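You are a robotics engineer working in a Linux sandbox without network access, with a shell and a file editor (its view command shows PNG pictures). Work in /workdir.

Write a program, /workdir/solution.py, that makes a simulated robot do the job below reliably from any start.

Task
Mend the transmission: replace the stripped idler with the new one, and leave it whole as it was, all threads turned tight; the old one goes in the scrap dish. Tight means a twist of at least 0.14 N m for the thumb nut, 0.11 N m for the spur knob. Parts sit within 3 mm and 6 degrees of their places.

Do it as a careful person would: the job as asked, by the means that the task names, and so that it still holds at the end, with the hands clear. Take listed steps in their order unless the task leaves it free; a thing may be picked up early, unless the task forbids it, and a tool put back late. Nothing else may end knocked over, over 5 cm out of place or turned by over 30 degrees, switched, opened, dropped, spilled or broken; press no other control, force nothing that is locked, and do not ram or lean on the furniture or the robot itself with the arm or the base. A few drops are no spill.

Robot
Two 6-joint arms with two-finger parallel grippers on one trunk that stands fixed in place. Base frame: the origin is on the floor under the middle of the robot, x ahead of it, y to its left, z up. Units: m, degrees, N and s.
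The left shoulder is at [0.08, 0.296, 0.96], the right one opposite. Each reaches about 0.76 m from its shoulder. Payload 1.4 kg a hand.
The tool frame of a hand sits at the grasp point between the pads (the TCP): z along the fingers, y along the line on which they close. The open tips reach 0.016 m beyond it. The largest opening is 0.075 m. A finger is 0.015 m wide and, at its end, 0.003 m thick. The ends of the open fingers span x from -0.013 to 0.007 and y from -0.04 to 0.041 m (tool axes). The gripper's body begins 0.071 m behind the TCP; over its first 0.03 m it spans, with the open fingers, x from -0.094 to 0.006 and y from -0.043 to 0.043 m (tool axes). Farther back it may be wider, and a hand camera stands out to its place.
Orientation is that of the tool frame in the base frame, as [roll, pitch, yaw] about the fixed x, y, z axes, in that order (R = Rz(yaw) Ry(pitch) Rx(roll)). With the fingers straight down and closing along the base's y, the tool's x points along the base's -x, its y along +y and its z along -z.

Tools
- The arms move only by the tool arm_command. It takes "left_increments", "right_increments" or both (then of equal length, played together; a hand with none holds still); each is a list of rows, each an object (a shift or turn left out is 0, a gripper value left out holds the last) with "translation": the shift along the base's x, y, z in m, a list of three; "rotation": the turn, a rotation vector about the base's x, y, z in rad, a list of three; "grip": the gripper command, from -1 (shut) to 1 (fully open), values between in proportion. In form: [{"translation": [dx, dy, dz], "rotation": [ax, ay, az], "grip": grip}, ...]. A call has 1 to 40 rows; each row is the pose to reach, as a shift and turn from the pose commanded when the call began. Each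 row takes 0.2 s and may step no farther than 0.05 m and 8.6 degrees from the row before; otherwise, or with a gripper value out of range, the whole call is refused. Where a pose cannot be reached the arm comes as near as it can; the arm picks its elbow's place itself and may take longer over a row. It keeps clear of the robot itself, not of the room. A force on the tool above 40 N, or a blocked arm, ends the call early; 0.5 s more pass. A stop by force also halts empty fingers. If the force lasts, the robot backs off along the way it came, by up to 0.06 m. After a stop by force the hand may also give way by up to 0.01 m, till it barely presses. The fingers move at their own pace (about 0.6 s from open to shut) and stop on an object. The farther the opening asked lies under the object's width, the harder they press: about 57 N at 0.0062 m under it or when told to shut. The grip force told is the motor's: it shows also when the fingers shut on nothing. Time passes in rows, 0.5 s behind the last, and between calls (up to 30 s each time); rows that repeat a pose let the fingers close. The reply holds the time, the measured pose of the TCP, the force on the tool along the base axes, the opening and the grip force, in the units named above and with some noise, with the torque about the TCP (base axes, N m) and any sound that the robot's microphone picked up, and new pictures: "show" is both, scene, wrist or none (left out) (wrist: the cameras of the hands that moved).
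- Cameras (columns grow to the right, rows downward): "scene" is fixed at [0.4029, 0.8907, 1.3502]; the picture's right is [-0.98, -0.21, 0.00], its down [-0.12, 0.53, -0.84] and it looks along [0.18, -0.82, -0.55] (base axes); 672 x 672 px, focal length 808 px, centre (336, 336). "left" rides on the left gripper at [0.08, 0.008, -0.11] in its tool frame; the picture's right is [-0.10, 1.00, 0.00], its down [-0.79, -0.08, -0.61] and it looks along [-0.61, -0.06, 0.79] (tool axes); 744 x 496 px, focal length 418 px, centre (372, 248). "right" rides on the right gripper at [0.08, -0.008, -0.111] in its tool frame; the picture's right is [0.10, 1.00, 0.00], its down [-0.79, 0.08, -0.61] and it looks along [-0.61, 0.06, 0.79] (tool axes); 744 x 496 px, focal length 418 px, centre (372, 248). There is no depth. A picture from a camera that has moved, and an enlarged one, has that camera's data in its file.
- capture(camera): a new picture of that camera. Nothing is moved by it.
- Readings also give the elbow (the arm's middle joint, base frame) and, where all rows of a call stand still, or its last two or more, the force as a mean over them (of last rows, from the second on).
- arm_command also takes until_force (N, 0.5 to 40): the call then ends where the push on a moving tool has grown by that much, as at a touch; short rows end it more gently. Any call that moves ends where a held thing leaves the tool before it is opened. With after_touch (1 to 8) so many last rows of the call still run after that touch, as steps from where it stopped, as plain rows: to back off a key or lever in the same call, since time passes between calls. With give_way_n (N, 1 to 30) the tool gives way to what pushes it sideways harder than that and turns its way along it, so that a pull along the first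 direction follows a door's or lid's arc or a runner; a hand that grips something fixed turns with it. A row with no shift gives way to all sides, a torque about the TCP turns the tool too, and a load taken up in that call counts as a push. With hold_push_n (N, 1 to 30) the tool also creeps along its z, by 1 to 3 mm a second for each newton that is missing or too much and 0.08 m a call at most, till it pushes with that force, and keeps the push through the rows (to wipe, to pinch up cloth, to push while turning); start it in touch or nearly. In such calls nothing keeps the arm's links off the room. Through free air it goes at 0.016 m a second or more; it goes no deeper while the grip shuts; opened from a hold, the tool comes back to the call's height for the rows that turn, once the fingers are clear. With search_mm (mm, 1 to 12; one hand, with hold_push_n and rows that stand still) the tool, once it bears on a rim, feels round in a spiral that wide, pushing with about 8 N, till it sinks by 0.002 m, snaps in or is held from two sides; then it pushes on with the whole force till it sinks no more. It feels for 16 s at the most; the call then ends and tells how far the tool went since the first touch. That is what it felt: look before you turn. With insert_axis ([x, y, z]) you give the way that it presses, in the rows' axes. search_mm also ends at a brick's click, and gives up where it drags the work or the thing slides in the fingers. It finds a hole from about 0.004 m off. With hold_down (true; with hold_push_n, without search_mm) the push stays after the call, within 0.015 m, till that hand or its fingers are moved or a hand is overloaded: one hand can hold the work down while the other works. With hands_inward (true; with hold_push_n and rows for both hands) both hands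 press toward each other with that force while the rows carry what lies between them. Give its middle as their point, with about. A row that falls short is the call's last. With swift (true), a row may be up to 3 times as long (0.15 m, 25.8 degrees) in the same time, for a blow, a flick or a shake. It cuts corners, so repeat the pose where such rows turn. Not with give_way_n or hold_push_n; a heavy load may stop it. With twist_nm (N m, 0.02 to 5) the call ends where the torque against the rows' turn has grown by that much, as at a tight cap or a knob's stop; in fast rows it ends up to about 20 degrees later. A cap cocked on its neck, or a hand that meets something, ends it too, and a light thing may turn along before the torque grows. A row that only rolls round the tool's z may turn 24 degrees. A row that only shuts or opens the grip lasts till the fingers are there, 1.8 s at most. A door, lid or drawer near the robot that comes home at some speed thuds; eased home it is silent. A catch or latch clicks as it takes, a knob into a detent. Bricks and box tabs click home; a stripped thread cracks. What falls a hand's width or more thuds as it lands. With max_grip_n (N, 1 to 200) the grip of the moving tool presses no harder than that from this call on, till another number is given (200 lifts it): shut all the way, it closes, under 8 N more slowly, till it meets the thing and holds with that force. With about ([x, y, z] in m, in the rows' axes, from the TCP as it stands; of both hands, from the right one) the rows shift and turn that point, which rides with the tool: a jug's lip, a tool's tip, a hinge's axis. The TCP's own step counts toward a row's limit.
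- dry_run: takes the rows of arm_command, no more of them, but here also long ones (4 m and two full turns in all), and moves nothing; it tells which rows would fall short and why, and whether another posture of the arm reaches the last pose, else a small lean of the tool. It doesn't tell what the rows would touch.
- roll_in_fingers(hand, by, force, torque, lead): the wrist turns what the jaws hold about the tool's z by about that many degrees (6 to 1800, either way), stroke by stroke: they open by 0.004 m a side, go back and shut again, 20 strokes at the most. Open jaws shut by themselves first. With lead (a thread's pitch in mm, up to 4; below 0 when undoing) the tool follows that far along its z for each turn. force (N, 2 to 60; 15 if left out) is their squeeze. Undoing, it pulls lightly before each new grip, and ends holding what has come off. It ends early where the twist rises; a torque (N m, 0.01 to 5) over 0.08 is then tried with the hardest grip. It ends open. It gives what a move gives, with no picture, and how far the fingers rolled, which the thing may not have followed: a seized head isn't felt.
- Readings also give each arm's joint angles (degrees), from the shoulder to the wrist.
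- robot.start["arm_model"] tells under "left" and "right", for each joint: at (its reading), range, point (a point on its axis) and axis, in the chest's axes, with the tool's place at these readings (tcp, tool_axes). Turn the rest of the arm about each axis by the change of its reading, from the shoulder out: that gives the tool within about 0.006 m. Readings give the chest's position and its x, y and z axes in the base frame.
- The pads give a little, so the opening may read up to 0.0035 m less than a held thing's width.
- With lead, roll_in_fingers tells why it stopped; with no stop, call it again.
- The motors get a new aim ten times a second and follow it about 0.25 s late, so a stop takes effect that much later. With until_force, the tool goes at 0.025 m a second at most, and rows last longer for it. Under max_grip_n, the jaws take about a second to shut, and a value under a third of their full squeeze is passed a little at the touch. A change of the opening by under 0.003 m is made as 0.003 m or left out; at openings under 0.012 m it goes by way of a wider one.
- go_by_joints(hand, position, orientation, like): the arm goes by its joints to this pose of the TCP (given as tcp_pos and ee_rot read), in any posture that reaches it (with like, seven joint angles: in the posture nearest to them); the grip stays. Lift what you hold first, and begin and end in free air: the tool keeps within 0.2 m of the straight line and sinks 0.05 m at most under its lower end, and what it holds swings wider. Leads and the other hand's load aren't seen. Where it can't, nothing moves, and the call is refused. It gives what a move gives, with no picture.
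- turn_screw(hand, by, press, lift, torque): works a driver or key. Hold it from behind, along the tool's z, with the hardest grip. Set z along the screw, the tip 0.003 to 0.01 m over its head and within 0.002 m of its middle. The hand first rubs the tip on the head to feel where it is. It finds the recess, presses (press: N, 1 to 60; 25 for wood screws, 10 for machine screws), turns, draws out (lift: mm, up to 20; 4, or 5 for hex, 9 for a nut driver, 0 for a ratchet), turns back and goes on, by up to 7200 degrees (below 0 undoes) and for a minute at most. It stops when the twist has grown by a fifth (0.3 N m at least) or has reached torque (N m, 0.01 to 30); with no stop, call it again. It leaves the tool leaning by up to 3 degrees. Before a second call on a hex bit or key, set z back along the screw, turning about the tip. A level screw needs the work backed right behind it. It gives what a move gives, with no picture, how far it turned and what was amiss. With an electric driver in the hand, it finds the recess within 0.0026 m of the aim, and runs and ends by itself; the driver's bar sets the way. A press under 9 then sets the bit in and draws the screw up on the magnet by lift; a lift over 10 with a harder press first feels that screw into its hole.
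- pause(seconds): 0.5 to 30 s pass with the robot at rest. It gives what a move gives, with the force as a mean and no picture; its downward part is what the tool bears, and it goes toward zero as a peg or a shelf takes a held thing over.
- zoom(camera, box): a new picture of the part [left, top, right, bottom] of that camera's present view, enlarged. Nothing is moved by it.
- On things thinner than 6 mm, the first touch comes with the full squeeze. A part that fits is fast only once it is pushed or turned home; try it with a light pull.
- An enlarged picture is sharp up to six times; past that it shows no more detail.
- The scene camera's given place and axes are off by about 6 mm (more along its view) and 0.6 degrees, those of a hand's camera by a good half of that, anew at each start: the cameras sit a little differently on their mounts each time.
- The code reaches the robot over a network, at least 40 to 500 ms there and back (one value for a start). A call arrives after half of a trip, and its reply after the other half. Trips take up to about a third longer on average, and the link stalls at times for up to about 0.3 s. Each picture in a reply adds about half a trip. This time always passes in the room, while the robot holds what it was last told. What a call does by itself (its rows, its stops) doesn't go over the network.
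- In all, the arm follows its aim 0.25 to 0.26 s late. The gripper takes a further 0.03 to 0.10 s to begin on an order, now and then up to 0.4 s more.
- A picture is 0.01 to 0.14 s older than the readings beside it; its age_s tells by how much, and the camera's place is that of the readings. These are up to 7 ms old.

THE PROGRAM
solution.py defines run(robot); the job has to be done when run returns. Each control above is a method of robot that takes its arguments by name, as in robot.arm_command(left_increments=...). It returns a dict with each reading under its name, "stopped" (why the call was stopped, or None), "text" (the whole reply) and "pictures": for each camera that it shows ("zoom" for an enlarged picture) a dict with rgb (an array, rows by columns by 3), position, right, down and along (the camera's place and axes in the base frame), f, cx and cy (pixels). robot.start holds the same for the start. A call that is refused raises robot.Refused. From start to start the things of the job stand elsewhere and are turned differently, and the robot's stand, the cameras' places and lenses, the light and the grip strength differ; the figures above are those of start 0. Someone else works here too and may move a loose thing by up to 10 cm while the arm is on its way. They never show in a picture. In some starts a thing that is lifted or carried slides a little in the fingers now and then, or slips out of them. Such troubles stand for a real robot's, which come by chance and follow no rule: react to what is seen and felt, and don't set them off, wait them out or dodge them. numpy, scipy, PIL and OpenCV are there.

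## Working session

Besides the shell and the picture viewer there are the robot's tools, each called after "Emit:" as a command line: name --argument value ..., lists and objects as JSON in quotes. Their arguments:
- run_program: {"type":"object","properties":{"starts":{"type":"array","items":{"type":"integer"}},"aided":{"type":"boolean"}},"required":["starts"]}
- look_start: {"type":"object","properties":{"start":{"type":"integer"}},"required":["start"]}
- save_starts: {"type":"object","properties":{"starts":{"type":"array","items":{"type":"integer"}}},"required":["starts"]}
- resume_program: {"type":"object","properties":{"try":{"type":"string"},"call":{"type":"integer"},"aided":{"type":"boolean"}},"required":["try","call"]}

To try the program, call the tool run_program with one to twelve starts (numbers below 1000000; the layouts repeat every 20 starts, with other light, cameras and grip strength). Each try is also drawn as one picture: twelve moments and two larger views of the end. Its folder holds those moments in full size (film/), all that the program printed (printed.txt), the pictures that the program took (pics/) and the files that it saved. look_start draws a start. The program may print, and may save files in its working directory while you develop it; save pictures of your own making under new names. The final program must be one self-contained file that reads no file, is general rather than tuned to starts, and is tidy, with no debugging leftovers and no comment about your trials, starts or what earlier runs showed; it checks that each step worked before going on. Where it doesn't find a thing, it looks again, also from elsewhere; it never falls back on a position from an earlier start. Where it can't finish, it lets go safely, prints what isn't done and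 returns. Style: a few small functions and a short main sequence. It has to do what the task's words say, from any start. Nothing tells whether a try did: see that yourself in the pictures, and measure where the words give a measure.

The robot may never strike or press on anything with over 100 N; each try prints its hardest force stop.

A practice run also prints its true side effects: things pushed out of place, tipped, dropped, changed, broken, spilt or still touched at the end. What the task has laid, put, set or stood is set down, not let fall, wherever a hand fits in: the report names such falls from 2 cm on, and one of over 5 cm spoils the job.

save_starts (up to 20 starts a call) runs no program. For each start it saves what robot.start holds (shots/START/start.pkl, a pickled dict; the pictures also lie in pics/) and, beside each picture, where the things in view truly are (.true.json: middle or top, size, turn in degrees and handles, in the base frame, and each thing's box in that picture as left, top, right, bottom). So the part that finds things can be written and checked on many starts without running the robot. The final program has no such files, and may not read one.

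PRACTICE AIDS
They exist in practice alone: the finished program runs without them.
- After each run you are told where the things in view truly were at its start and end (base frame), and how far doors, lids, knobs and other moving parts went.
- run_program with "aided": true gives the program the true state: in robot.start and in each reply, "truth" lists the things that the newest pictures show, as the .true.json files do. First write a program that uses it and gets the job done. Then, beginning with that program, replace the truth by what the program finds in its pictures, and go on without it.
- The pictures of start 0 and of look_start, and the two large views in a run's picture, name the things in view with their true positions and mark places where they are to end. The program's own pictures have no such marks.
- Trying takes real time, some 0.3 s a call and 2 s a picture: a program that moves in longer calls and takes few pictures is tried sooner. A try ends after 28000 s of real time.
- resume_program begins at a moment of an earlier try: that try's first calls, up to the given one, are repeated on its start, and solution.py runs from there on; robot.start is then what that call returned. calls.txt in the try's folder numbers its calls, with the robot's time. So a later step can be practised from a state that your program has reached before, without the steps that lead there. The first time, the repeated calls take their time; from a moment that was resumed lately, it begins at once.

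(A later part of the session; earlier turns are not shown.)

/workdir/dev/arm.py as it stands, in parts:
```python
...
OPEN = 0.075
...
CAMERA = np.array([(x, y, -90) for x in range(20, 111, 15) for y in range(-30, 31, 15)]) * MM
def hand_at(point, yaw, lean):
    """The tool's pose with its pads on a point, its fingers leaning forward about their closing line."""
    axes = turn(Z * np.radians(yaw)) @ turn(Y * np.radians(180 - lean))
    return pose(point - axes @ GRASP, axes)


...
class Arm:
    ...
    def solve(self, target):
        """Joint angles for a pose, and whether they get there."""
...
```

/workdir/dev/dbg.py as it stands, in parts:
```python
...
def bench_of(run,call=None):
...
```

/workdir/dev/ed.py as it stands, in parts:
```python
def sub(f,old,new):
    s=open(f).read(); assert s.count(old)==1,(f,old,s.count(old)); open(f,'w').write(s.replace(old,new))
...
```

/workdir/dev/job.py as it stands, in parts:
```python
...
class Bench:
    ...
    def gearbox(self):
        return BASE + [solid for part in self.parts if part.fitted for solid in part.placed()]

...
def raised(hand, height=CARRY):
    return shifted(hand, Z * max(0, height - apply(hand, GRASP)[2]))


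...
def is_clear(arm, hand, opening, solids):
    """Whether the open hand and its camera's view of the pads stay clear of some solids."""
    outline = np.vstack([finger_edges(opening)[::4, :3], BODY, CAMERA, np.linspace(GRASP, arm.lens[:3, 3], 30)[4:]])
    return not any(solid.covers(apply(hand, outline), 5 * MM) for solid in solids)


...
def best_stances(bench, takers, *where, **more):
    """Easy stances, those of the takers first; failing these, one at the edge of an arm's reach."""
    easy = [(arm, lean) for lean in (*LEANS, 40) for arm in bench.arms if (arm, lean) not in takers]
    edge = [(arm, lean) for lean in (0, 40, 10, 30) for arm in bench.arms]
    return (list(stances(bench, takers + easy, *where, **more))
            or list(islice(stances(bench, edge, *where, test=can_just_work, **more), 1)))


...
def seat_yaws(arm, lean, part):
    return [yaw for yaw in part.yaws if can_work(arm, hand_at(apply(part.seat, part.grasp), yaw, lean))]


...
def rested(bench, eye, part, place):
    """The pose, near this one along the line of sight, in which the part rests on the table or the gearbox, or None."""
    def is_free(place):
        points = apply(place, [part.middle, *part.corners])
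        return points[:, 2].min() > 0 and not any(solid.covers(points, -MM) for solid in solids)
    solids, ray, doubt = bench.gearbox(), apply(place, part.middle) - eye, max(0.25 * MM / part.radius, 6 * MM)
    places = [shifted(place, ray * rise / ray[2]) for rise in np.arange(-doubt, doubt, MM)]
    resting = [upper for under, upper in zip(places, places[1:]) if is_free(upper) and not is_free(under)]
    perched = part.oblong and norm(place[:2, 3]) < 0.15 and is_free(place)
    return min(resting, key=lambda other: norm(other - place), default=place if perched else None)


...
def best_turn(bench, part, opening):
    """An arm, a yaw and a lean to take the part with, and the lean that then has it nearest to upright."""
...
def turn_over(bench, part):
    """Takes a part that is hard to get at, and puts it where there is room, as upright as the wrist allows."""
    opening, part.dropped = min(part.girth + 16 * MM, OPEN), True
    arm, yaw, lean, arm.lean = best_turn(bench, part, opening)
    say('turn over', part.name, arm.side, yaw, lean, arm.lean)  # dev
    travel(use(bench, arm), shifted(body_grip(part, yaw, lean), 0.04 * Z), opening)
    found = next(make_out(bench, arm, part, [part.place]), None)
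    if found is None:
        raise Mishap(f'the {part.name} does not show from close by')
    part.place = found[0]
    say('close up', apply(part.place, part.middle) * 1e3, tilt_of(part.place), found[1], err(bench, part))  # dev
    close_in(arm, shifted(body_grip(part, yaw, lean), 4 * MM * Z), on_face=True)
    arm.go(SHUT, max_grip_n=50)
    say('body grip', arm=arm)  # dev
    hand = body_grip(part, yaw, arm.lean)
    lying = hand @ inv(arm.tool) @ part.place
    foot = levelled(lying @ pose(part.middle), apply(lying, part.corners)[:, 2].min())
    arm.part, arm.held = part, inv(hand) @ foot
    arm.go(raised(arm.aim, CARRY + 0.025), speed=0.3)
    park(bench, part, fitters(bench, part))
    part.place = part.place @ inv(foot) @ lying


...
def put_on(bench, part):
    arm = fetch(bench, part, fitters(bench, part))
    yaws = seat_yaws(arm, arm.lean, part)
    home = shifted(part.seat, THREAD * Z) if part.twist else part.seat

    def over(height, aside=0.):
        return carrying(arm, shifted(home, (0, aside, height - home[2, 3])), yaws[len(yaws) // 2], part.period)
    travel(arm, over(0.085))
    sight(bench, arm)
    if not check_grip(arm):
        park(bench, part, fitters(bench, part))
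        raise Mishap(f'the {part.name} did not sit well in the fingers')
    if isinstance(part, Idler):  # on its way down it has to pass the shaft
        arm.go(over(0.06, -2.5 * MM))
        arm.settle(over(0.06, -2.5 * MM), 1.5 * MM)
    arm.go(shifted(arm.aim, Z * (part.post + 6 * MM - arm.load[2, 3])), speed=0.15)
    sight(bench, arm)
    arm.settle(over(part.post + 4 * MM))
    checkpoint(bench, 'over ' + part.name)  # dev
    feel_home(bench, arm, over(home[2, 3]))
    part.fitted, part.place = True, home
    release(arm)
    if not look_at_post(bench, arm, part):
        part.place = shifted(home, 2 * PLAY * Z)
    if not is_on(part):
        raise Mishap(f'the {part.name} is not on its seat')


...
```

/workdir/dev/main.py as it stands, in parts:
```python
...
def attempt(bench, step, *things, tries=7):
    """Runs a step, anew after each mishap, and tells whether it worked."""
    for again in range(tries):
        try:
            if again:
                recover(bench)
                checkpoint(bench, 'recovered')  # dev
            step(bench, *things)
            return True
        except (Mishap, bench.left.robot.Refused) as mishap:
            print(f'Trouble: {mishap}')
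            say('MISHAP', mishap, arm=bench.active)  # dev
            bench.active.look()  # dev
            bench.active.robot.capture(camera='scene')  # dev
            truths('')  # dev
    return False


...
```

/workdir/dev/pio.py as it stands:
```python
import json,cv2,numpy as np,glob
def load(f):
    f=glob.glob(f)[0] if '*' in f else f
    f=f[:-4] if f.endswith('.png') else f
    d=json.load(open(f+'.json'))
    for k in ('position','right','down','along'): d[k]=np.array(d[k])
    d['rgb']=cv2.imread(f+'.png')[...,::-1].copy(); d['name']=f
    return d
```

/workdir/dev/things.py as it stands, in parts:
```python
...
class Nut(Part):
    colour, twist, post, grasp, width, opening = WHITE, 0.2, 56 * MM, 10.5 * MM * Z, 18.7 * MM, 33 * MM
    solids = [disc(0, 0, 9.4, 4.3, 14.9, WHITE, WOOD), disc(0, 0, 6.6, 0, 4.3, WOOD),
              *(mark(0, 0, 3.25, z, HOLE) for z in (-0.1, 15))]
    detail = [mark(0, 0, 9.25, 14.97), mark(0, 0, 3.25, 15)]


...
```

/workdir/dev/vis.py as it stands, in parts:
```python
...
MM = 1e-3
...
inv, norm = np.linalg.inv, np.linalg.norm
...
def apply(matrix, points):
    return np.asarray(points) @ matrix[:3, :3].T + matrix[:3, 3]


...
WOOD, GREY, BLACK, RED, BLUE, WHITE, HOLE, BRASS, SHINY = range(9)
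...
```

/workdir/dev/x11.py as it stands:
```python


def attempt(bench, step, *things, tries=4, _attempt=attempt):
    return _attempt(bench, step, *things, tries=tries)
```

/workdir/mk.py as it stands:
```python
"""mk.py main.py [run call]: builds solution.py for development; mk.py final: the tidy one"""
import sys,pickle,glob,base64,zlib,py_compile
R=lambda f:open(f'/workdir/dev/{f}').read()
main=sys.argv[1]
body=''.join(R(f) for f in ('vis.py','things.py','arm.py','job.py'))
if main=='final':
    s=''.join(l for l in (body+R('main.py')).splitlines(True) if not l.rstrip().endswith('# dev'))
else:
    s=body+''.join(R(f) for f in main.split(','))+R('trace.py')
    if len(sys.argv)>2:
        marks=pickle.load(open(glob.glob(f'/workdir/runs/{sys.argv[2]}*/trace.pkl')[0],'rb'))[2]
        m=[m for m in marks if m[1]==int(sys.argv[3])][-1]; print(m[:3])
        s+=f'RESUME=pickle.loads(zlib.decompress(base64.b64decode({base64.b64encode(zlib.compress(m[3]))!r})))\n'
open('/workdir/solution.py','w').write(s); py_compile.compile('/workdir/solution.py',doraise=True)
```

```bash
cd /workdir/dev; grep -n "==" ../runs/040_start71/log.txt | tail -6; cat > k1.py <<'E'
from dbg import *
b=bench_of('040_start71',461)
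part=b.parts[-1]; print(part.place[:3,3]*1e3, [a.caution for a in b.arms])
solids=b.solids(part)
for arm in b.arms:
  for lean in (0,10,20,30,35,40,45,50,55):
    row=[]
    for yaw in range(-90,91,15):
        hand=hand_at(part.place[:3,3]+part.grasp,yaw,lean)
        ang,ok=arm.solve(hand); ang2,ok2=arm.solve(raised(hand))
        row.append(f"{'c' if is_clear(arm,hand,part.opening,solids) else '-'}{np.degrees(ang[2]) if ok else -1:3.0f}/{np.degrees(ang2[2]) if ok2 else -1:3.0f}")
    print(arm.side[0],lean,' '.join(row), 'cam z', round(apply(hand,CAMERA)[:,2].min()*1e3), round(apply(hand,arm.lens[:3,3])[2]*1e3))
print(np.degrees(b.left.limits))
E
python3 k1.py
```

```text
165:[396] == step 9
184:[435] == holding stripped idler
192:[450] == step 10
203:[461] == recovered
219:[485] == recovered
236:[505] == recovered
[ 107.76 -114.32    0.  ] [0.0, 0.0]
l 0 c -1/ -1 c -1/ -1 c -1/ -1 c -1/ -1 c -1/ -1 c -1/ -1 c -1/ -1 c -1/ -1 c -1/ -1 c -1/ -1 c -1/ -1 c -1/ -1 c -1/ -1 cam z 118 132
l 10 c -1/ -1 c -1/ -1 c -1/ -1 c -1/ -1 c -1/ -1 c -1/ -1 c -1/ -1 c -1/ -1 c -1/ -1 c -1/ -1 c -1/ -1 c -1/ -1 c -1/ -1 cam z 97 116
l 20 c -1/ -1 c -1/ -1 c -1/ -1 c -1/ -1 c -1/ -1 c -1/ -1 c -1/ -1 c -1/ -1 c -1/ -1 c -1/ -1 c -1/ -1 c -1/ -1 c -1/ -1 cam z 74 98
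l 30 c -1/ -1 c -1/ -1 c -1/ -1 c -1/ -1 c -1/ -1 c -1/ -1 c -1/ -1 c -1/ -1 c -1/ -1 c -1/ -1 c -1/ -1 c -1/ -1 c -1/ -1 cam z 49 77
l 35 c -1/ -1 c -1/ -1 c -1/ -1 - -1/ -1 - -1/ -1 c -1/ -1 c -1/ -1 c -1/ -1 c -1/ -1 c -1/ -1 c -1/ -1 c -1/ -1 c -1/ -1 cam z 36 66
l 40 c -1/ -1 c -1/ -1 - -1/ -1 - -1/ -1 - -1/ -1 - -1/ -1 c -1/ -1 c -1/ -1 c -1/ -1 c -1/ -1 c -1/ -1 c -1/ -1 c -1/ -1 cam z 23 54
l 45 c -1/ -1 - -1/ -1 - -1/ -1 - 14/ -1 - 36/ 25 - 35/ 24 - 14/ -1 c -1/ -1 c -1/ -1 c -1/ -1 c -1/ -1 c -1/ -1 c -1/ -1 cam z 10 42
l 50 c -1/ -1 - -1/ -1 - -1/ -1 - 42/ 37 - 51/ 47 - 50/ 47 - 42/ 36 c -1/ -1 c -1/ -1 c -1/ -1 c -1/ -1 c -1/ -1 c -1/ -1 cam z -3 30
l 55 c -1/ -1 - -1/ -1 - 33/ 28 - 53/ 52 - 60/ 59 - 60/ 59 - 53/ 51 c 31/ 24 c -1/ -1 c -1/ -1 c -1/ -1 c -1/ -1 c -1/ -1 cam z -15 18
r 0 c -1/ -1 c -1/ -1 c -1/ -1 c -1/ -1 c -1/ -1 c -1/ -1 c -1/ -1 c -1/ -1 c -1/ -1 c -1/ -1 c -1/ -1 c -1/ -1 c -1/ -1 cam z 118 139
r 10 c -1/ -1 c -1/ -1 c -1/ -1 c -1/ -1 c -1/ -1 c -1/ -1 c -1/ -1 c -1/ -1 c -1/ -1 c -1/ -1 c -1/ -1 c -1/ -1 c -1/ -1 cam z 97 123
r 20 c -1/ -1 c -1/ -1 c -1/ -1 c -1/ -1 c -1/ -1 c -1/ -1 c -1/ -1 c -1/ -1 c -1/ -1 c -1/ -1 c -1/ -1 c -1/ -1 c -1/ -1 cam z 74 104
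r 30 c -1/ -1 c -1/ -1 c -1/ -1 c -1/ -1 c -1/ -1 c -1/ -1 c -1/ -1 c -1/ -1 c -1/ -1 c -1/ -1 c -1/ -1 c -1/ -1 c -1/ -1 cam z 49 82
r 35 c -1/ -1 c -1/ -1 c -1/ -1 - -1/ -1 - -1/ -1 c -1/ -1 c -1/ -1 c -1/ -1 c -1/ -1 c -1/ -1 c -1/ -1 c -1/ -1 c -1/ -1 cam z 36 70
r 40 c -1/ -1 c -1/ -1 - -1/ -1 - -1/ -1 - -1/ -1 - -1/ -1 c -1/ -1 c -1/ -1 c -1/ -1 c -1/ -1 c -1/ -1 c -1/ -1 c -1/ -1 cam z 23 58
r 45 c -1/ -1 - -1/ -1 - -1/ -1 - -1/ -1 - -1/ -1 - -1/ -1 - -1/ -1 c -1/ -1 c -1/ -1 c -1/ -1 c -1/ -1 c -1/ -1 c -1/ -1 cam z 10 46
r 50 c -1/ -1 - -1/ -1 - -1/ -1 - -1/ -1 - -1/ -1 - -1/ -1 - -1/ -1 c -1/ -1 c 23/ -1 c -1/ -1 c -1/ -1 c -1/ -1 c -1/ -1 cam z -3 33
r 55 c -1/ -1 - -1/ -1 - -1/ -1 - -1/ -1 - -1/ -1 - -1/ -1 - -1/ -1 c 39/ 35 c 44/ 41 c 37/ 34 c -1/ -1 c -1/ -1 c -1/ -1 cam z -15 20
[[-148.  173.]
 [ -88.  118.]
 [   2.  175.]
 [ -88.   88.]
 [   2.  178.]
 [-118.  118.]]
```

```bash
cd /workdir; grep -h "pick new idler\|found new idler" runs/0[23][0-9]_*/log.txt runs/040*/log.txt | head -0; python3 - <<'E'
import glob,re
import numpy as np
for f in sorted(glob.glob('/workdir/runs/0[234]*/log.txt')):
    t=open(f).read()
    if 'DROP new idler' in t: continue
    F=re.findall(r'found new idler \[([^\]]*)\]',t); P=re.findall(r'pick new idler (\S+ \S+ \S+)',t)
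    if len(F)>1:
        F=[np.array(x.split(),float)[:2] for x in F]
        print(f.split('/')[-2],[tuple(x.round()) for x in F[:3]],round(np.linalg.norm(F[1]-F[0])),P[:3])
E
```

```text
026_start31 [(np.float64(52.0), np.float64(-155.0)), (np.float64(52.0), np.float64(-156.0)), (np.float64(52.0), np.float64(-156.0))] 1 []
029_start52 [(np.float64(-162.0), np.float64(-118.0)), (np.float64(-194.0), np.float64(-67.0))] 60 ['left 0 -30.0', 'left 0 30.0', 'left 20 -60.0']
040_start71 [(np.float64(52.0), np.float64(-155.0)), (np.float64(108.0), np.float64(-114.0)), (np.float64(-18.0), np.float64(26.0))] 69 ['left 40 -15.0']
```

```bash
cd /workdir/dev; cat ed.py; cat h15.py; python3 - <<'E'
from ed import *
sub(J,"    yaws = seat_yaws(arm, arm.lean, part)\n    home","    yaws = seat_yaws(arm, arm.lean, part) or part.yaws\n    home")
sub(J,"""    opening, part.dropped = min(part.girth + 16 * MM, OPEN), True
    arm, yaw, lean, arm.lean = best_turn(bench, part, opening)
""","""    opening = min(part.girth + 16 * MM, OPEN)
    arm, yaw, lean, arm.lean = best_turn(bench, part, opening)
    part.dropped = True
""")
sub(J,"for lean in (0, 40, 10, 30) for arm","for lean in (0, 40, 10, 30, 45) for arm")
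sub(J,"""    solids, ray, doubt = bench.gearbox(), apply(place, part.middle) - eye, max(0.25 * MM / part.radius, 6 * MM)
""","""    if abs(place[2, 2]) < 0.9 and apply(place, part.middle)[2] > 0.04 and not part.oblong:
        return None  # a round part would roll off from up there
    solids, ray, doubt = bench.gearbox(), apply(place, part.middle) - eye, max(0.25 * MM / part.radius, 6 * MM)
""")
sub(T,"""    colour, twist, post, grasp, width, opening = WHITE, 0.2, 56 * MM, 10.5 * MM * Z, 18.7 * MM, 33 * MM
""","""    colour, twist, post, grasp, width, opening = WHITE, 0.2, 56 * MM, 10.5 * MM * Z, 18.7 * MM, 33 * MM
    tilts = (90, 50)
""")
E
(time python3 h15.py all) 2>&1 | tail -80 | cut -c1-200
```

```text
def sub(f,old,new):
    s=open(f).read(); assert s.count(old)==1,(f,old,s.count(old)); open(f,'w').write(s.replace(old,new))
def between(f,a,b,new):
    s=open(f).read(); i=s.index(a); j=s.index(b,i); open(f,'w').write(s[:i]+new+s[j:])
A,J,T,V,M='dev/arm.py','dev/job.py','dev/things.py','dev/vis.py','dev/main0.py'
from h14 import *
from multiprocessing import Pool
def one(a):
    n,D=a; t=D['truth']; b=bench_from(D['views'][0]); a=b.active; part=[p for p in b.parts if p.name==D['part']][0]
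    if t is not None and t['c'][2]>0.08: return None
    if n=='73.6': t=dict(c=np.array([-68,31,10])*MM,tilt=90)
    if n=='73.7': t=dict(c=np.array([-78,-62,21])*MM,tilt=13)
    out=[]; dbg.say=lambda *x,**k: out.append(' '.join(x[1:4]))
    t0=time.time(); pic=a.look(); vis=t is not None and t['c'][2]>-0.01 and pic.shows(pic.project(apply(inv(pic.pose),[t['c']])),5)[0]
    ok=spot_dropped(b,a,pic,part); e=ok and (apply(part.place,part.height/2*Z)-t['c'])*1e3
    v='none' if not ok and not vis else 'MISS' if not ok else 'FALSE' if norm(e)>20 else 'TILT' if abs(tilt_of(part.place)-t['tilt'])>25 else 'FAR' if norm(e)>8 else 'ok'
    if ok:
        try: a,*plan=best_turn(b,part,min(part.girth+16*MM,OPEN)); out[0]+=f' PLAN {a.side} {np.round(plan)}'
        except Mishap as m: v+='-NOPLAN'
    return v,f"{v} {n} {D['part']} {(t['c']*1e3).round()} {t['tilt']} {time.time()-t0:.0f}s: {out[0]}"
if __name__=='__main__':
    import collections
    np.set_printoptions(precision=0)
    with Pool(2) as p: R=[r for r in p.map(one,DROPS,1) if r]
    for v,l in R:
        if v not in ('ok','none') or len(sys.argv)>1: print(l)
    print(collections.Counter(v for v,l in R))
ok 72.0 new idler [-57. -84.  11.] 125 6s: [-59. -86.  15.] 125 35; [-59. -87.  15.] 125 34; [-59. -86.  15.] 122 34; PLAN left [  0 -10  40]
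ok 72.1 spur knob [-155.  -98.    7.] 0 5s: [-155.  -97.    7.] 2 34; [-155.  -97.    9.] 179 19; PLAN right [70 20 20]
none 72.2 spur knob [-391.  -37. -687.] 180 3s: 
ok 72.3 spur gear [-120.  -16.    7.] 180 1s: [-119.  -16.   12.] 174 23; [-120.  -15.   13.] 175 22; PLAN right [ 60  40 -30]
ok 72.4 left thumb nut [ -88. -205.    7.] 180 4s: [ -88. -203.    6.] 175 36; [ -89. -202.    7.] 174 27; [ -90. -199.   11.] 7 23; PLAN left [-40  40 -30]
MISS 73.0 new idler [-41. -80.  22.] 90 4s: 
ok 73.1 spur knob [ -60. -148.    7.] 0 4s: [ -60. -147.    8.] 2 21; [ -60. -147.    8.] 177 19; PLAN left [-60  20  20]
none 73.2 spur knob [ 321.   68. -728.] 90 3s: 
ok 73.3 spur gear [-126.   45.    7.] 0 1s: [-127.   46.    5.] 2 45; [-126.   46.    4.] 2 42; [-129.   48.   11.] 177 31; PLAN left [-10  20  20]
ok 73.4 spur gear [-77.  -2.   7.] 180 1s: [-77.  -2.  12.] 179 37; [-77.  -2.  12.] 178 34; PLAN left [  0  40 -30]
none 73.5 left thumb nut [-346. -124. -687.] 180 3s: 
ok 73.6 right thumb nut [-68.  31.  10.] 90 4s: [-69.  31.  10.] 89 48; [-69.  31.  10.] 90 44; [-70.  31.  11.] 3 29; PLAN left [-20   0  40]
ok 73.7 cover [-78. -62.  21.] 13 3s: [-75. -64.  20.] 13 72; [-79. -62.  23.] 12 46; PLAN left [-44.  20.  20.]
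ok 73.8 stripped idler [-58. -25.  13.] 90 15s: [-59. -19.  15.] 91 33; [-56. -23.  16.] 123 30; [-24. -25.  46.] 126 27; PLAN left [ 0 20 20]
ok 74.0 new idler [-70. -69.   9.] 0 7s: [-70. -69.   6.] 0 54; [-70. -69.   6.] 1 48; [-75. -67.  15.] 178 32; PLAN left [ 0 20 20]
ok 74.1 new idler [-79. -86.   9.] 0 6s: [-78. -85.   5.] 0 54; [-78. -85.   5.] 0 48; [-84. -83.  15.] 173 33; PLAN left [ 0 20 20]
none 74.2 new idler [-174.  174.    9.] 180 2s: 
none 74.3 spur knob [-348.  -77. -682.] 90 3s: 
none 74.4 spur gear [-155.  -39.    7.] 0 1s: 
ok 74.5 spur gear [-58. -61.  12.] 14 2s: [-56. -61.   8.] 13 54; [-57. -61.   9.] 12 50; [-60. -60.  14.] 167 30; PLAN left [ 0 20 10]
none 74.6 left thumb nut [-1656.  1301.  -730.] 90 2s: 
ok 74.7 right thumb nut [-71.  22.   7.] 180 4s: [-71.  22.   6.] 178 53; [-71.  22.   6.] 179 53; [-73.  22.  10.] 2 39; PLAN left [  0  40 -30]
ok 74.8 cover [-84. -94.  15.] 9 3s: [-81. -97.  16.] 11 79; [-80. -97.  15.] 10 74; [-80. -97.  15.] 10 73; PLAN left [-47.  20.  20.]
MISS 74.9 stripped idler [-41. -42.  28.] 29 7s: 
ok 75.0 new idler [ -63. -112.    9.] 0 6s: [ -63. -112.    6.] 1 51; [ -63. -112.    6.] 1 50; [ -69. -108.   15.] 91 34; PLAN left [ 0 20 20]
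ok 75.1 new idler [-63. -84.  11.] 126 5s: [-59. -85.  15.] 115 32; [-59. -85.  11.] 27 31; [-58. -85.  12.] 28 31; PLAN left [-10  40 -30]
ok 75.2 spur knob [-109.   85.    7.] 180 4s: [-108.   85.   11.] 163 28; PLAN left [20  0 40]
ok 75.3 spur gear [-118.   41.    7.] 0 1s: [-118.   41.    4.] 3 45; [-118.   41.    5.] 4 44; [-121.   42.   12.] 179 26; PLAN left [40 20 20]
ok 75.4 spur gear [-64. -17.  15.] 21 1s: [-62. -17.  11.] 20 51; [-63. -17.  12.] 20 49; [-64. -16.  14.] 158 41; PLAN left [ 0 30 10]
none 75.5 left thumb nut [-164.  -22.   10.] 90 2s: 
TILT 75.7 cover [-96.  30.  22.] 172 3s: [-92.  26.  23.] 9 91; PLAN left [-50.  30.  20.]
ok 75.8 stripped idler [-94. -95.   9.] 0 9s: [-93. -94.   6.] 1 36; [-93. -94.   6.] 2 33; [-97. -92.  15.] 91 24; PLAN left [30 20 20]
ok 75.9 stripped idler [-60. -73.   9.] 0 10s: [-59. -73.   6.] 2 38; [-64. -69.  15.] 171 26; [-63. -70.  15.] 90 25; PLAN left [-100    0    0]
ok 76.0 new idler [-66. -68.   9.] 0 8s: [-66. -68.   6.] 1 56; [-71. -66.  14.] 92 42; [-66. -68.   6.] 1 40; PLAN left [ 0 20 20]
ok 76.1 new idler [-80. -81.  11.] 126 7s: [-78. -84.  15.] 123 47; [-78. -84.  15.] 124 46; [-78. -84.  15.] 125 35; PLAN left [-50  40 -30]
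ok-NOPLAN 76.2 spur knob [-27.  68.  15.] 180 9s: [-26.  68.  15.] 179 35; [-25.  68.  15.] 179 35; [-27.  68.  18.] 159 32;
ok 76.3 spur gear [-136.  -23.    7.] 0 1s: [-136.  -22.    4.] 3 30; [-139.  -20.   12.] 176 19; PLAN left [50 20 20]
ok 76.4 spur gear [-70. -25.   7.] 180 1s: [-71. -25.  12.] 178 30; [-71. -25.  11.] 179 25; PLAN left [  0  40 -30]
none 76.5 left thumb nut [-151.  -33.    7.] 180 4s: 
FALSE 76.6 right thumb nut [ -54.  258. -730.] 90 5s: [-11.  24.  73.] 83 24; [-1. 32. 59.] 89 22; PLAN left [ 70  40 -30]
TILT 76.7 cover [-110.  -27.   18.] 163 3s: [-108.  -31.   19.] 17 67; PLAN left [-63.  20.  20.]
MISS 76.8 stripped idler [ -75. -138.   11.] 125 6s: 
ok 77.0 new idler [-61. -84.   9.] 0 5s: [-61. -83.   5.] 1 44; [-61. -83.   6.] 2 40; [-67. -79.  14.] 92 34; PLAN left [ 0 20 20]
ok 77.1 new idler [-78. -84.   9.] 0 4s: [-78. -83.   7.] 8 30; [-78. -83.   7.] 8 28; [-81. -82.  15.] 126 27; PLAN left [-80  20  30]
none 77.2 new idler [-130.  148.    9.] 0 2s: 
ok 77.3 spur knob [-103.   69.   12.] 138 4s: [-102.   69.   13.] 135 33; [-102.   69.   11.] 161 26; [-101.   70.   11.] 157 22; PLAN left [-100  -20   40]
ok 77.4 spur gear [-71. -25.   7.] 180 1s: [-71. -24.  11.] 178 33; [-72. -24.  12.] 178 28; PLAN left [ 20  30 -30]
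ok 77.5 left thumb nut [-155.  -42.    7.] 180 4s: [-155.  -42.    6.] 175 18; [-156.  -41.    8.] 171 18; PLAN left [-70  40 -30]
none 77.6 right thumb nut [-1342.  1421.  -730.] 90 2s: 
ok 77.7 cover [-54.  41.  34.] 32 3s: [-51.  36.  37.] 19 55; [-54.  37.  44.] 19 54; PLAN left [-51.  30.  10.]
ok 77.8 stripped idler [-99. -85.   9.] 0 9s: [-99. -84.   6.] 2 45; [-98. -85.   5.] 1 31; [-103.  -82.   16.] 135 26; PLAN left [-40  20  20]
ok 78.0 new idler [-67. -68.   9.] 0 5s: [-67. -68.   6.] 0 53; [-66. -68.   5.] 1 46; [-73. -66.  15.] 95 33; PLAN left [ 0 20 20]
ok 78.1 new idler [ -71. -108.   11.] 126 6s: [ -70. -111.   14.] 127 34; [ -71. -111.   15.] 125 30; [ -71. -111.   15.] 128 29; PLAN left [-110   20  -30]
ok 78.2 spur knob [-39.  64.  15.] 180 5s: [-37.  63.  15.] 179 37; [-37.  63.  15.] 179 37; [-38.  63.  16.] 178 33; PLAN left [-20  40 -30]
ok 78.3 spur gear [-109.   76.    7.] 180 1s: [-110.   75.   12.] 177 30; [-110.   75.   12.] 177 30; PLAN left [  0  40 -30]
ok 78.4 left thumb nut [-84. -52.   7.] 180 3s: [-84. -51.   7.] 178 58; [-84. -52.   6.] 178 52; [-86. -50.  10.] 3 35; PLAN left [ 10  40 -30]
ok 78.5 right thumb nut [-91. -75.   7.] 0 4s: [-91. -75.  11.] 2 39; [-91. -75.  10.] 2 38; [-91. -75.  11.] 63 27; PLAN left [-80  20  20]
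none 78.6 right thumb nut [-493.  663. -730.] 90 1s: 
ok 78.7 cover [-60.  53.  33.] 9 3s: [-56.  49.  33.] 9 91; [-55.  49.  32.] 9 90; [-60.  48.  37.] 28 41; PLAN left [-62.  20.  10.]
ok 78.8 stripped idler [-142.  -52.    9.] 0 10s: [-142.  -51.    6.] 4 33; [-145.  -51.   15.] 128 24; [-141.  -52.    6.] 2 19; PLAN left [-20  20  20]
ok-NOPLAN 79.0 new idler [-128. -117.    9.] 0 11s: [-128. -115.    8.] 9 34; [-128. -112.   15.] 180 28; [-129. -111.   16.] 170 27;
ok 79.1 new idler [ -52. -138.    9.] 0 8s: [ -52. -137.    6.] 2 43; [ -52. -138.    6.] 2 40; [ -55. -133.   14.] 178 27; PLAN right [30 20 20]
TILT-NOPLAN 79.2 new idler [-119.   29.    9.] 0 8s: [-120.   32.   15.] 178 24; [-119.   31.   16.] 165 23; [-119.   31.   15.] 125 22;
ok 79.3 spur knob [-83.  79.   7.] 180 6s: [-83.  79.  10.] 167 32; [-83.  79.  10.] 165 30; PLAN left [ 20 -30  40]
ok 79.4 spur gear [-86. -10.   7.] 180 1s: [-86.  -9.  12.] 179 31; [-86.  -9.  12.] 177 31; PLAN right [ 60  40 -30]
none 79.5 left thumb nut [-153.  -42.    7.] 180 3s: 
ok 79.6 right thumb nut [-112.   42.    7.] 180 4s: [-111.   42.    6.] 178 53; [-112.   41.    6.] 178 51; [-112.   42.   11.] 3 31; PLAN right [ 70  40 -30]
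MISS 79.7 cover [-88.  27.  21.] 159 4s: 
FALSE 79.8 stripped idler [-41. -47.  27.] 35 9s: [-40. -28.  29.] 92 23; [-39. -45.  30.] 142 20; [-36. -43.  31.] 86 19; PLAN left [-10  10 -30]
Counter({'ok': 45, 'none': 13, 'MISS': 4, 'TILT': 2, 'ok-NOPLAN': 2, 'FALSE': 2, 'TILT-NOPLAN': 1})

real	2m43.345s
user	5m13.794s
sys	0m1.356sTraceback (most recent call last):
  File "<stdin>", line 2, in <module>
  File "/workdir/dev/ed.py", line 2, in sub
    s=open(f).read(); assert s.count(old)==1,(f,old,s.count(old)); open(f,'w').write(s.replace(old,new))
      ~~~~^^^
FileNotFoundError: [Errno 2] No such file or directory: 'dev/job.py'
```

```bash
cd /workdir; python3 - <<'E'
import sys; sys.path.insert(0,'dev')
from ed import *
sub(J,"    yaws = seat_yaws(arm, arm.lean, part)\n    home","    yaws = seat_yaws(arm, arm.lean, part) or part.yaws\n    home")
sub(J,"""    opening, part.dropped = min(part.girth + 16 * MM, OPEN), True
    arm, yaw, lean, arm.lean = best_turn(bench, part, opening)
""","""    opening = min(part.girth + 16 * MM, OPEN)
    arm, yaw, lean, arm.lean = best_turn(bench, part, opening)
    part.dropped = True
""")
sub(J,"for lean in (0, 40, 10, 30) for arm","for lean in (0, 40, 10, 30, 45) for arm")
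sub(J,"""    solids, ray, doubt = bench.gearbox(), apply(place, part.middle) - eye, max(0.25 * MM / part.radius, 6 * MM)
""","""    if abs(place[2, 2]) < 0.95 and apply(place, part.middle)[2] > 0.04 and not part.oblong:
        return None  # a round part would roll off from up there
    solids, ray, doubt = bench.gearbox(), apply(place, part.middle) - eye, max(0.25 * MM / part.radius, 6 * MM)
""")
sub(T,"""    colour, twist, post, grasp, width, opening = WHITE, 0.2, 56 * MM, 10.5 * MM * Z, 18.7 * MM, 33 * MM
""","""    colour, twist, post, grasp, width, opening = WHITE, 0.2, 56 * MM, 10.5 * MM * Z, 18.7 * MM, 33 * MM
    tilts = (90, 50)
""")
E
cd dev; (time python3 h15.py) 2>&1 | tail -30 | cut -c1-200; cd ..; python3 - <<'E'
import pickle,sys
sys.path.insert(0,'/workdir/dev')
for l in open('/workdir/runs/040_start61/log.txt'):
    if l.startswith(('[31','[32','[33')) and '#' in l: print(l.strip()[:150])
E
```

```text
MISS 73.0 new idler [-41. -80.  22.] 90 4s: 
MISS 74.9 stripped idler [-41. -42.  28.] 29 7s: 
TILT 75.7 cover [-96.  30.  22.] 172 2s: [-92.  26.  23.] 9 91; PLAN left [-50.  30.  20.]
ok-NOPLAN 76.2 spur knob [-27.  68.  15.] 180 9s: [-26.  68.  15.] 179 35; [-25.  68.  15.] 179 35; [-27.  68.  18.] 159 32;
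FALSE 76.6 right thumb nut [ -54.  258. -730.] 90 9s: [-110. -181.   11.] 53 19; PLAN left [-10  20 -30]
TILT 76.7 cover [-110.  -27.   18.] 163 3s: [-108.  -31.   19.] 17 67; PLAN left [-63.  20.  20.]
MISS 76.8 stripped idler [ -75. -138.   11.] 125 6s: 
ok-NOPLAN 79.0 new idler [-128. -117.    9.] 0 10s: [-128. -115.    8.] 9 34; [-128. -112.   15.] 180 28; [-129. -111.   16.] 170 27;
TILT-NOPLAN 79.2 new idler [-119.   29.    9.] 0 8s: [-120.   32.   15.] 178 24; [-119.   31.   16.] 165 23; [-119.   31.   15.] 125 22;
MISS 79.7 cover [-88.  27.  21.] 159 3s: 
FALSE 79.8 stripped idler [-41. -47.  27.] 35 9s: [-40. -28.  29.] 92 23; [-39. -45.  30.] 142 20; [-36. -43.  31.] 86 19; PLAN left [-10  10 -30]
Counter({'ok': 45, 'none': 13, 'MISS': 4, 'TILT': 2, 'ok-NOPLAN': 2, 'FALSE': 2, 'TILT-NOPLAN': 1})

real	2m52.557s
user	5m33.712s
sys	0m1.062s
[310] #43 n21 f418 share 0.97 d [-1.5  1.8 -0.8] [ 0.4  0.  -0.2]
[311] #44 n4 f1348 share 0.00 d [-0.  0. -0.] [-0. -0.  0.]
[312] #45 n4 f1033 share 0.44 d [ 0.6 -0.7  1.1] [-2.5  3.   0.7]
[313] #46 n4 f998 share 0.44 d [-0.5 -2.9 -2.5] [-3.  -0.2 -3. ]
[315] #47 n4 f598 share 0.46 d [-2.9 -1.2 -2.2] [-3.   0.4 -0.2]
[322] #48 n21 f418 share 0.96 d [ 0.3 -0.1 -0.7] [ 0.1  0.1 -0. ]
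[323] #49 n4 f1366 share 0.00 d [-0.  0. -0.] [-0. -0. -0.]
[324] #50 n4 f1054 share 0.42 d [-1.4  0.1 -0.4] [ 3.6 -2.6  0.3]
[325] #51 n4 f1013 share 0.48 d [ 0.  -3.3 -3.3] [-0.2 -1.7  4.7]
[327] #52 n4 f591 share 0.33 d [ 0.5 -1.8  0.4] [-0.1  0.8 -1.2]
[334] #53 n21 f418 share 0.98 d [0.9 1.4 1.7] [-0.1  0.1  0.2]
[335] #54 n4 f1393 share 0.00 d [-0.  0.  0.] [ 0. -0.  0.]
[336] #55 n4 f1256 share 0.33 d [ 0.3  1.1 -1.3] [-15.5  -0.3  -0.2]
[337] #56 n4 f1031 share 0.46 d [-1.5  0.4  2.4] [-2.6  5.   0.1]
[338] #57 n4 f1028 share 0.45 d [-0.5 -3.1 -1.8] [0.7 7.6 3.5]
[339] #58 n4 f1971 share 0.22 d [-0.8  2.  -3.2] [ 4.6  5.1 -0.1]
```

```bash
cd /workdir/dev; python3 dbg.py 040_start61 46 47 51 52
```

```text
(no output)
```

View /tmp/m1.png

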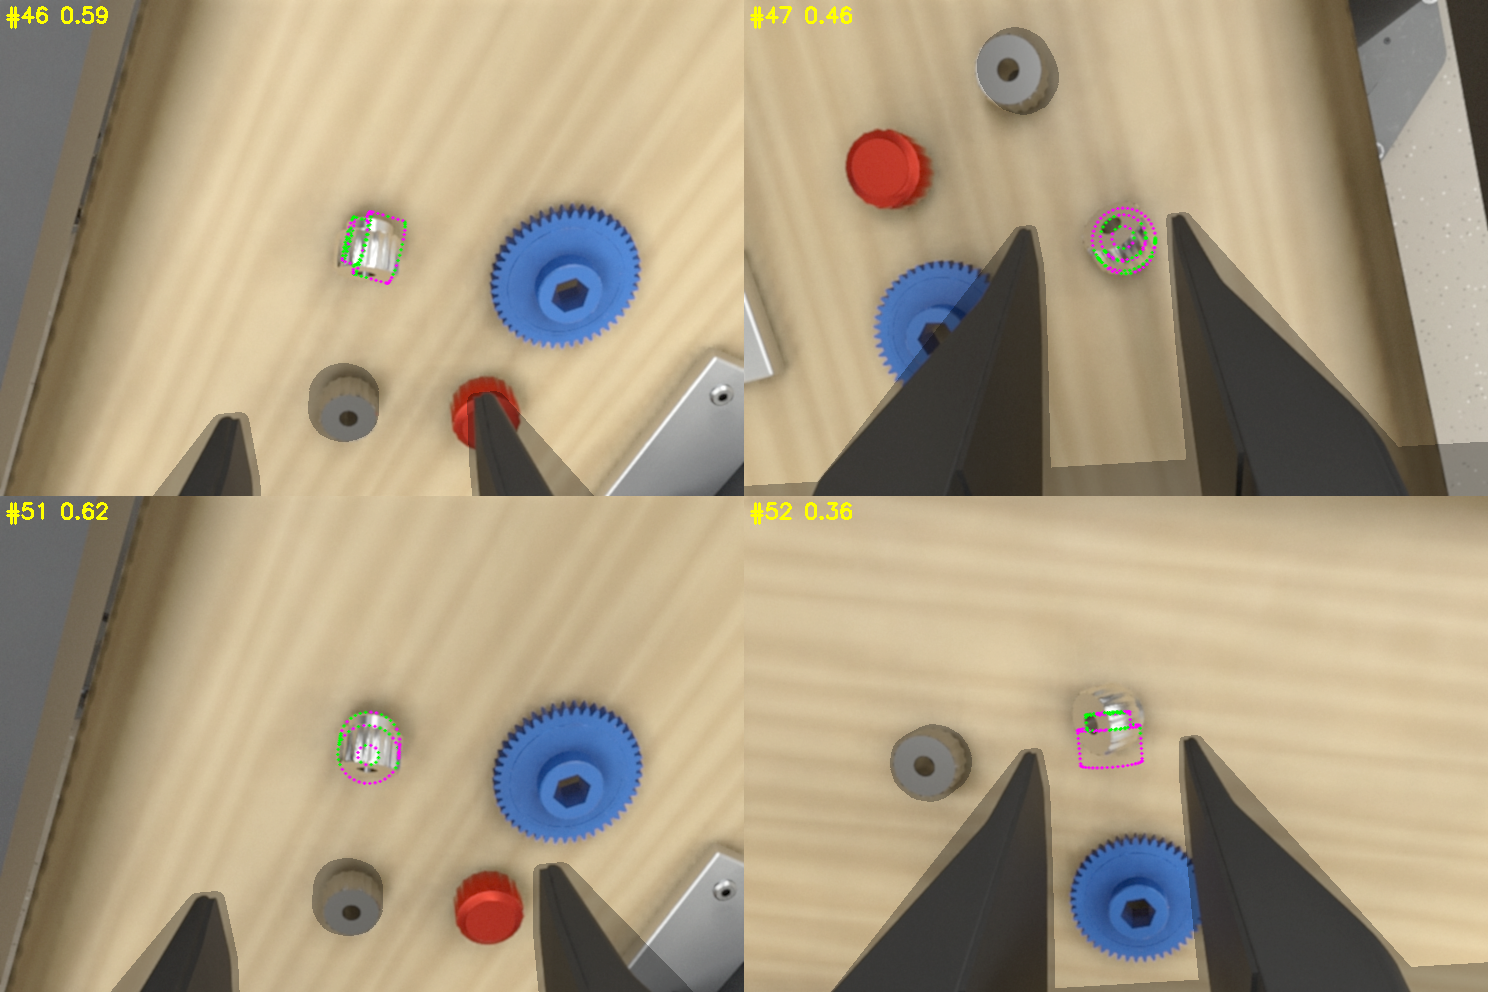

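```bash
cd /workdir; python3 - <<'E'
import sys; sys.path.insert(0,'dev')
from ed import *
sub('dev/main.py',"""        except (Mishap, bench.left.robot.Refused) as mishap:
            print(f'Trouble: {mishap}')
""","""        except Exception as mishap:  # a refused call, or a picture that makes no sense, is a mishap too
            print(f'Trouble: {mishap}')
            if not isinstance(mishap, Mishap): import sys, traceback; traceback.print_exc(file=sys.stdout); print('Error!', repr(mishap))  # dev
""")
E
sed -i 's/most=2/most=3/; s/p=0.2/p=0.25/' dev/drop.py; sed -i 's/tries=4,/tries=6,/' dev/x11.py; python3 mk.py main.py,drop.py,x11.py
```

```text
(no output)
```

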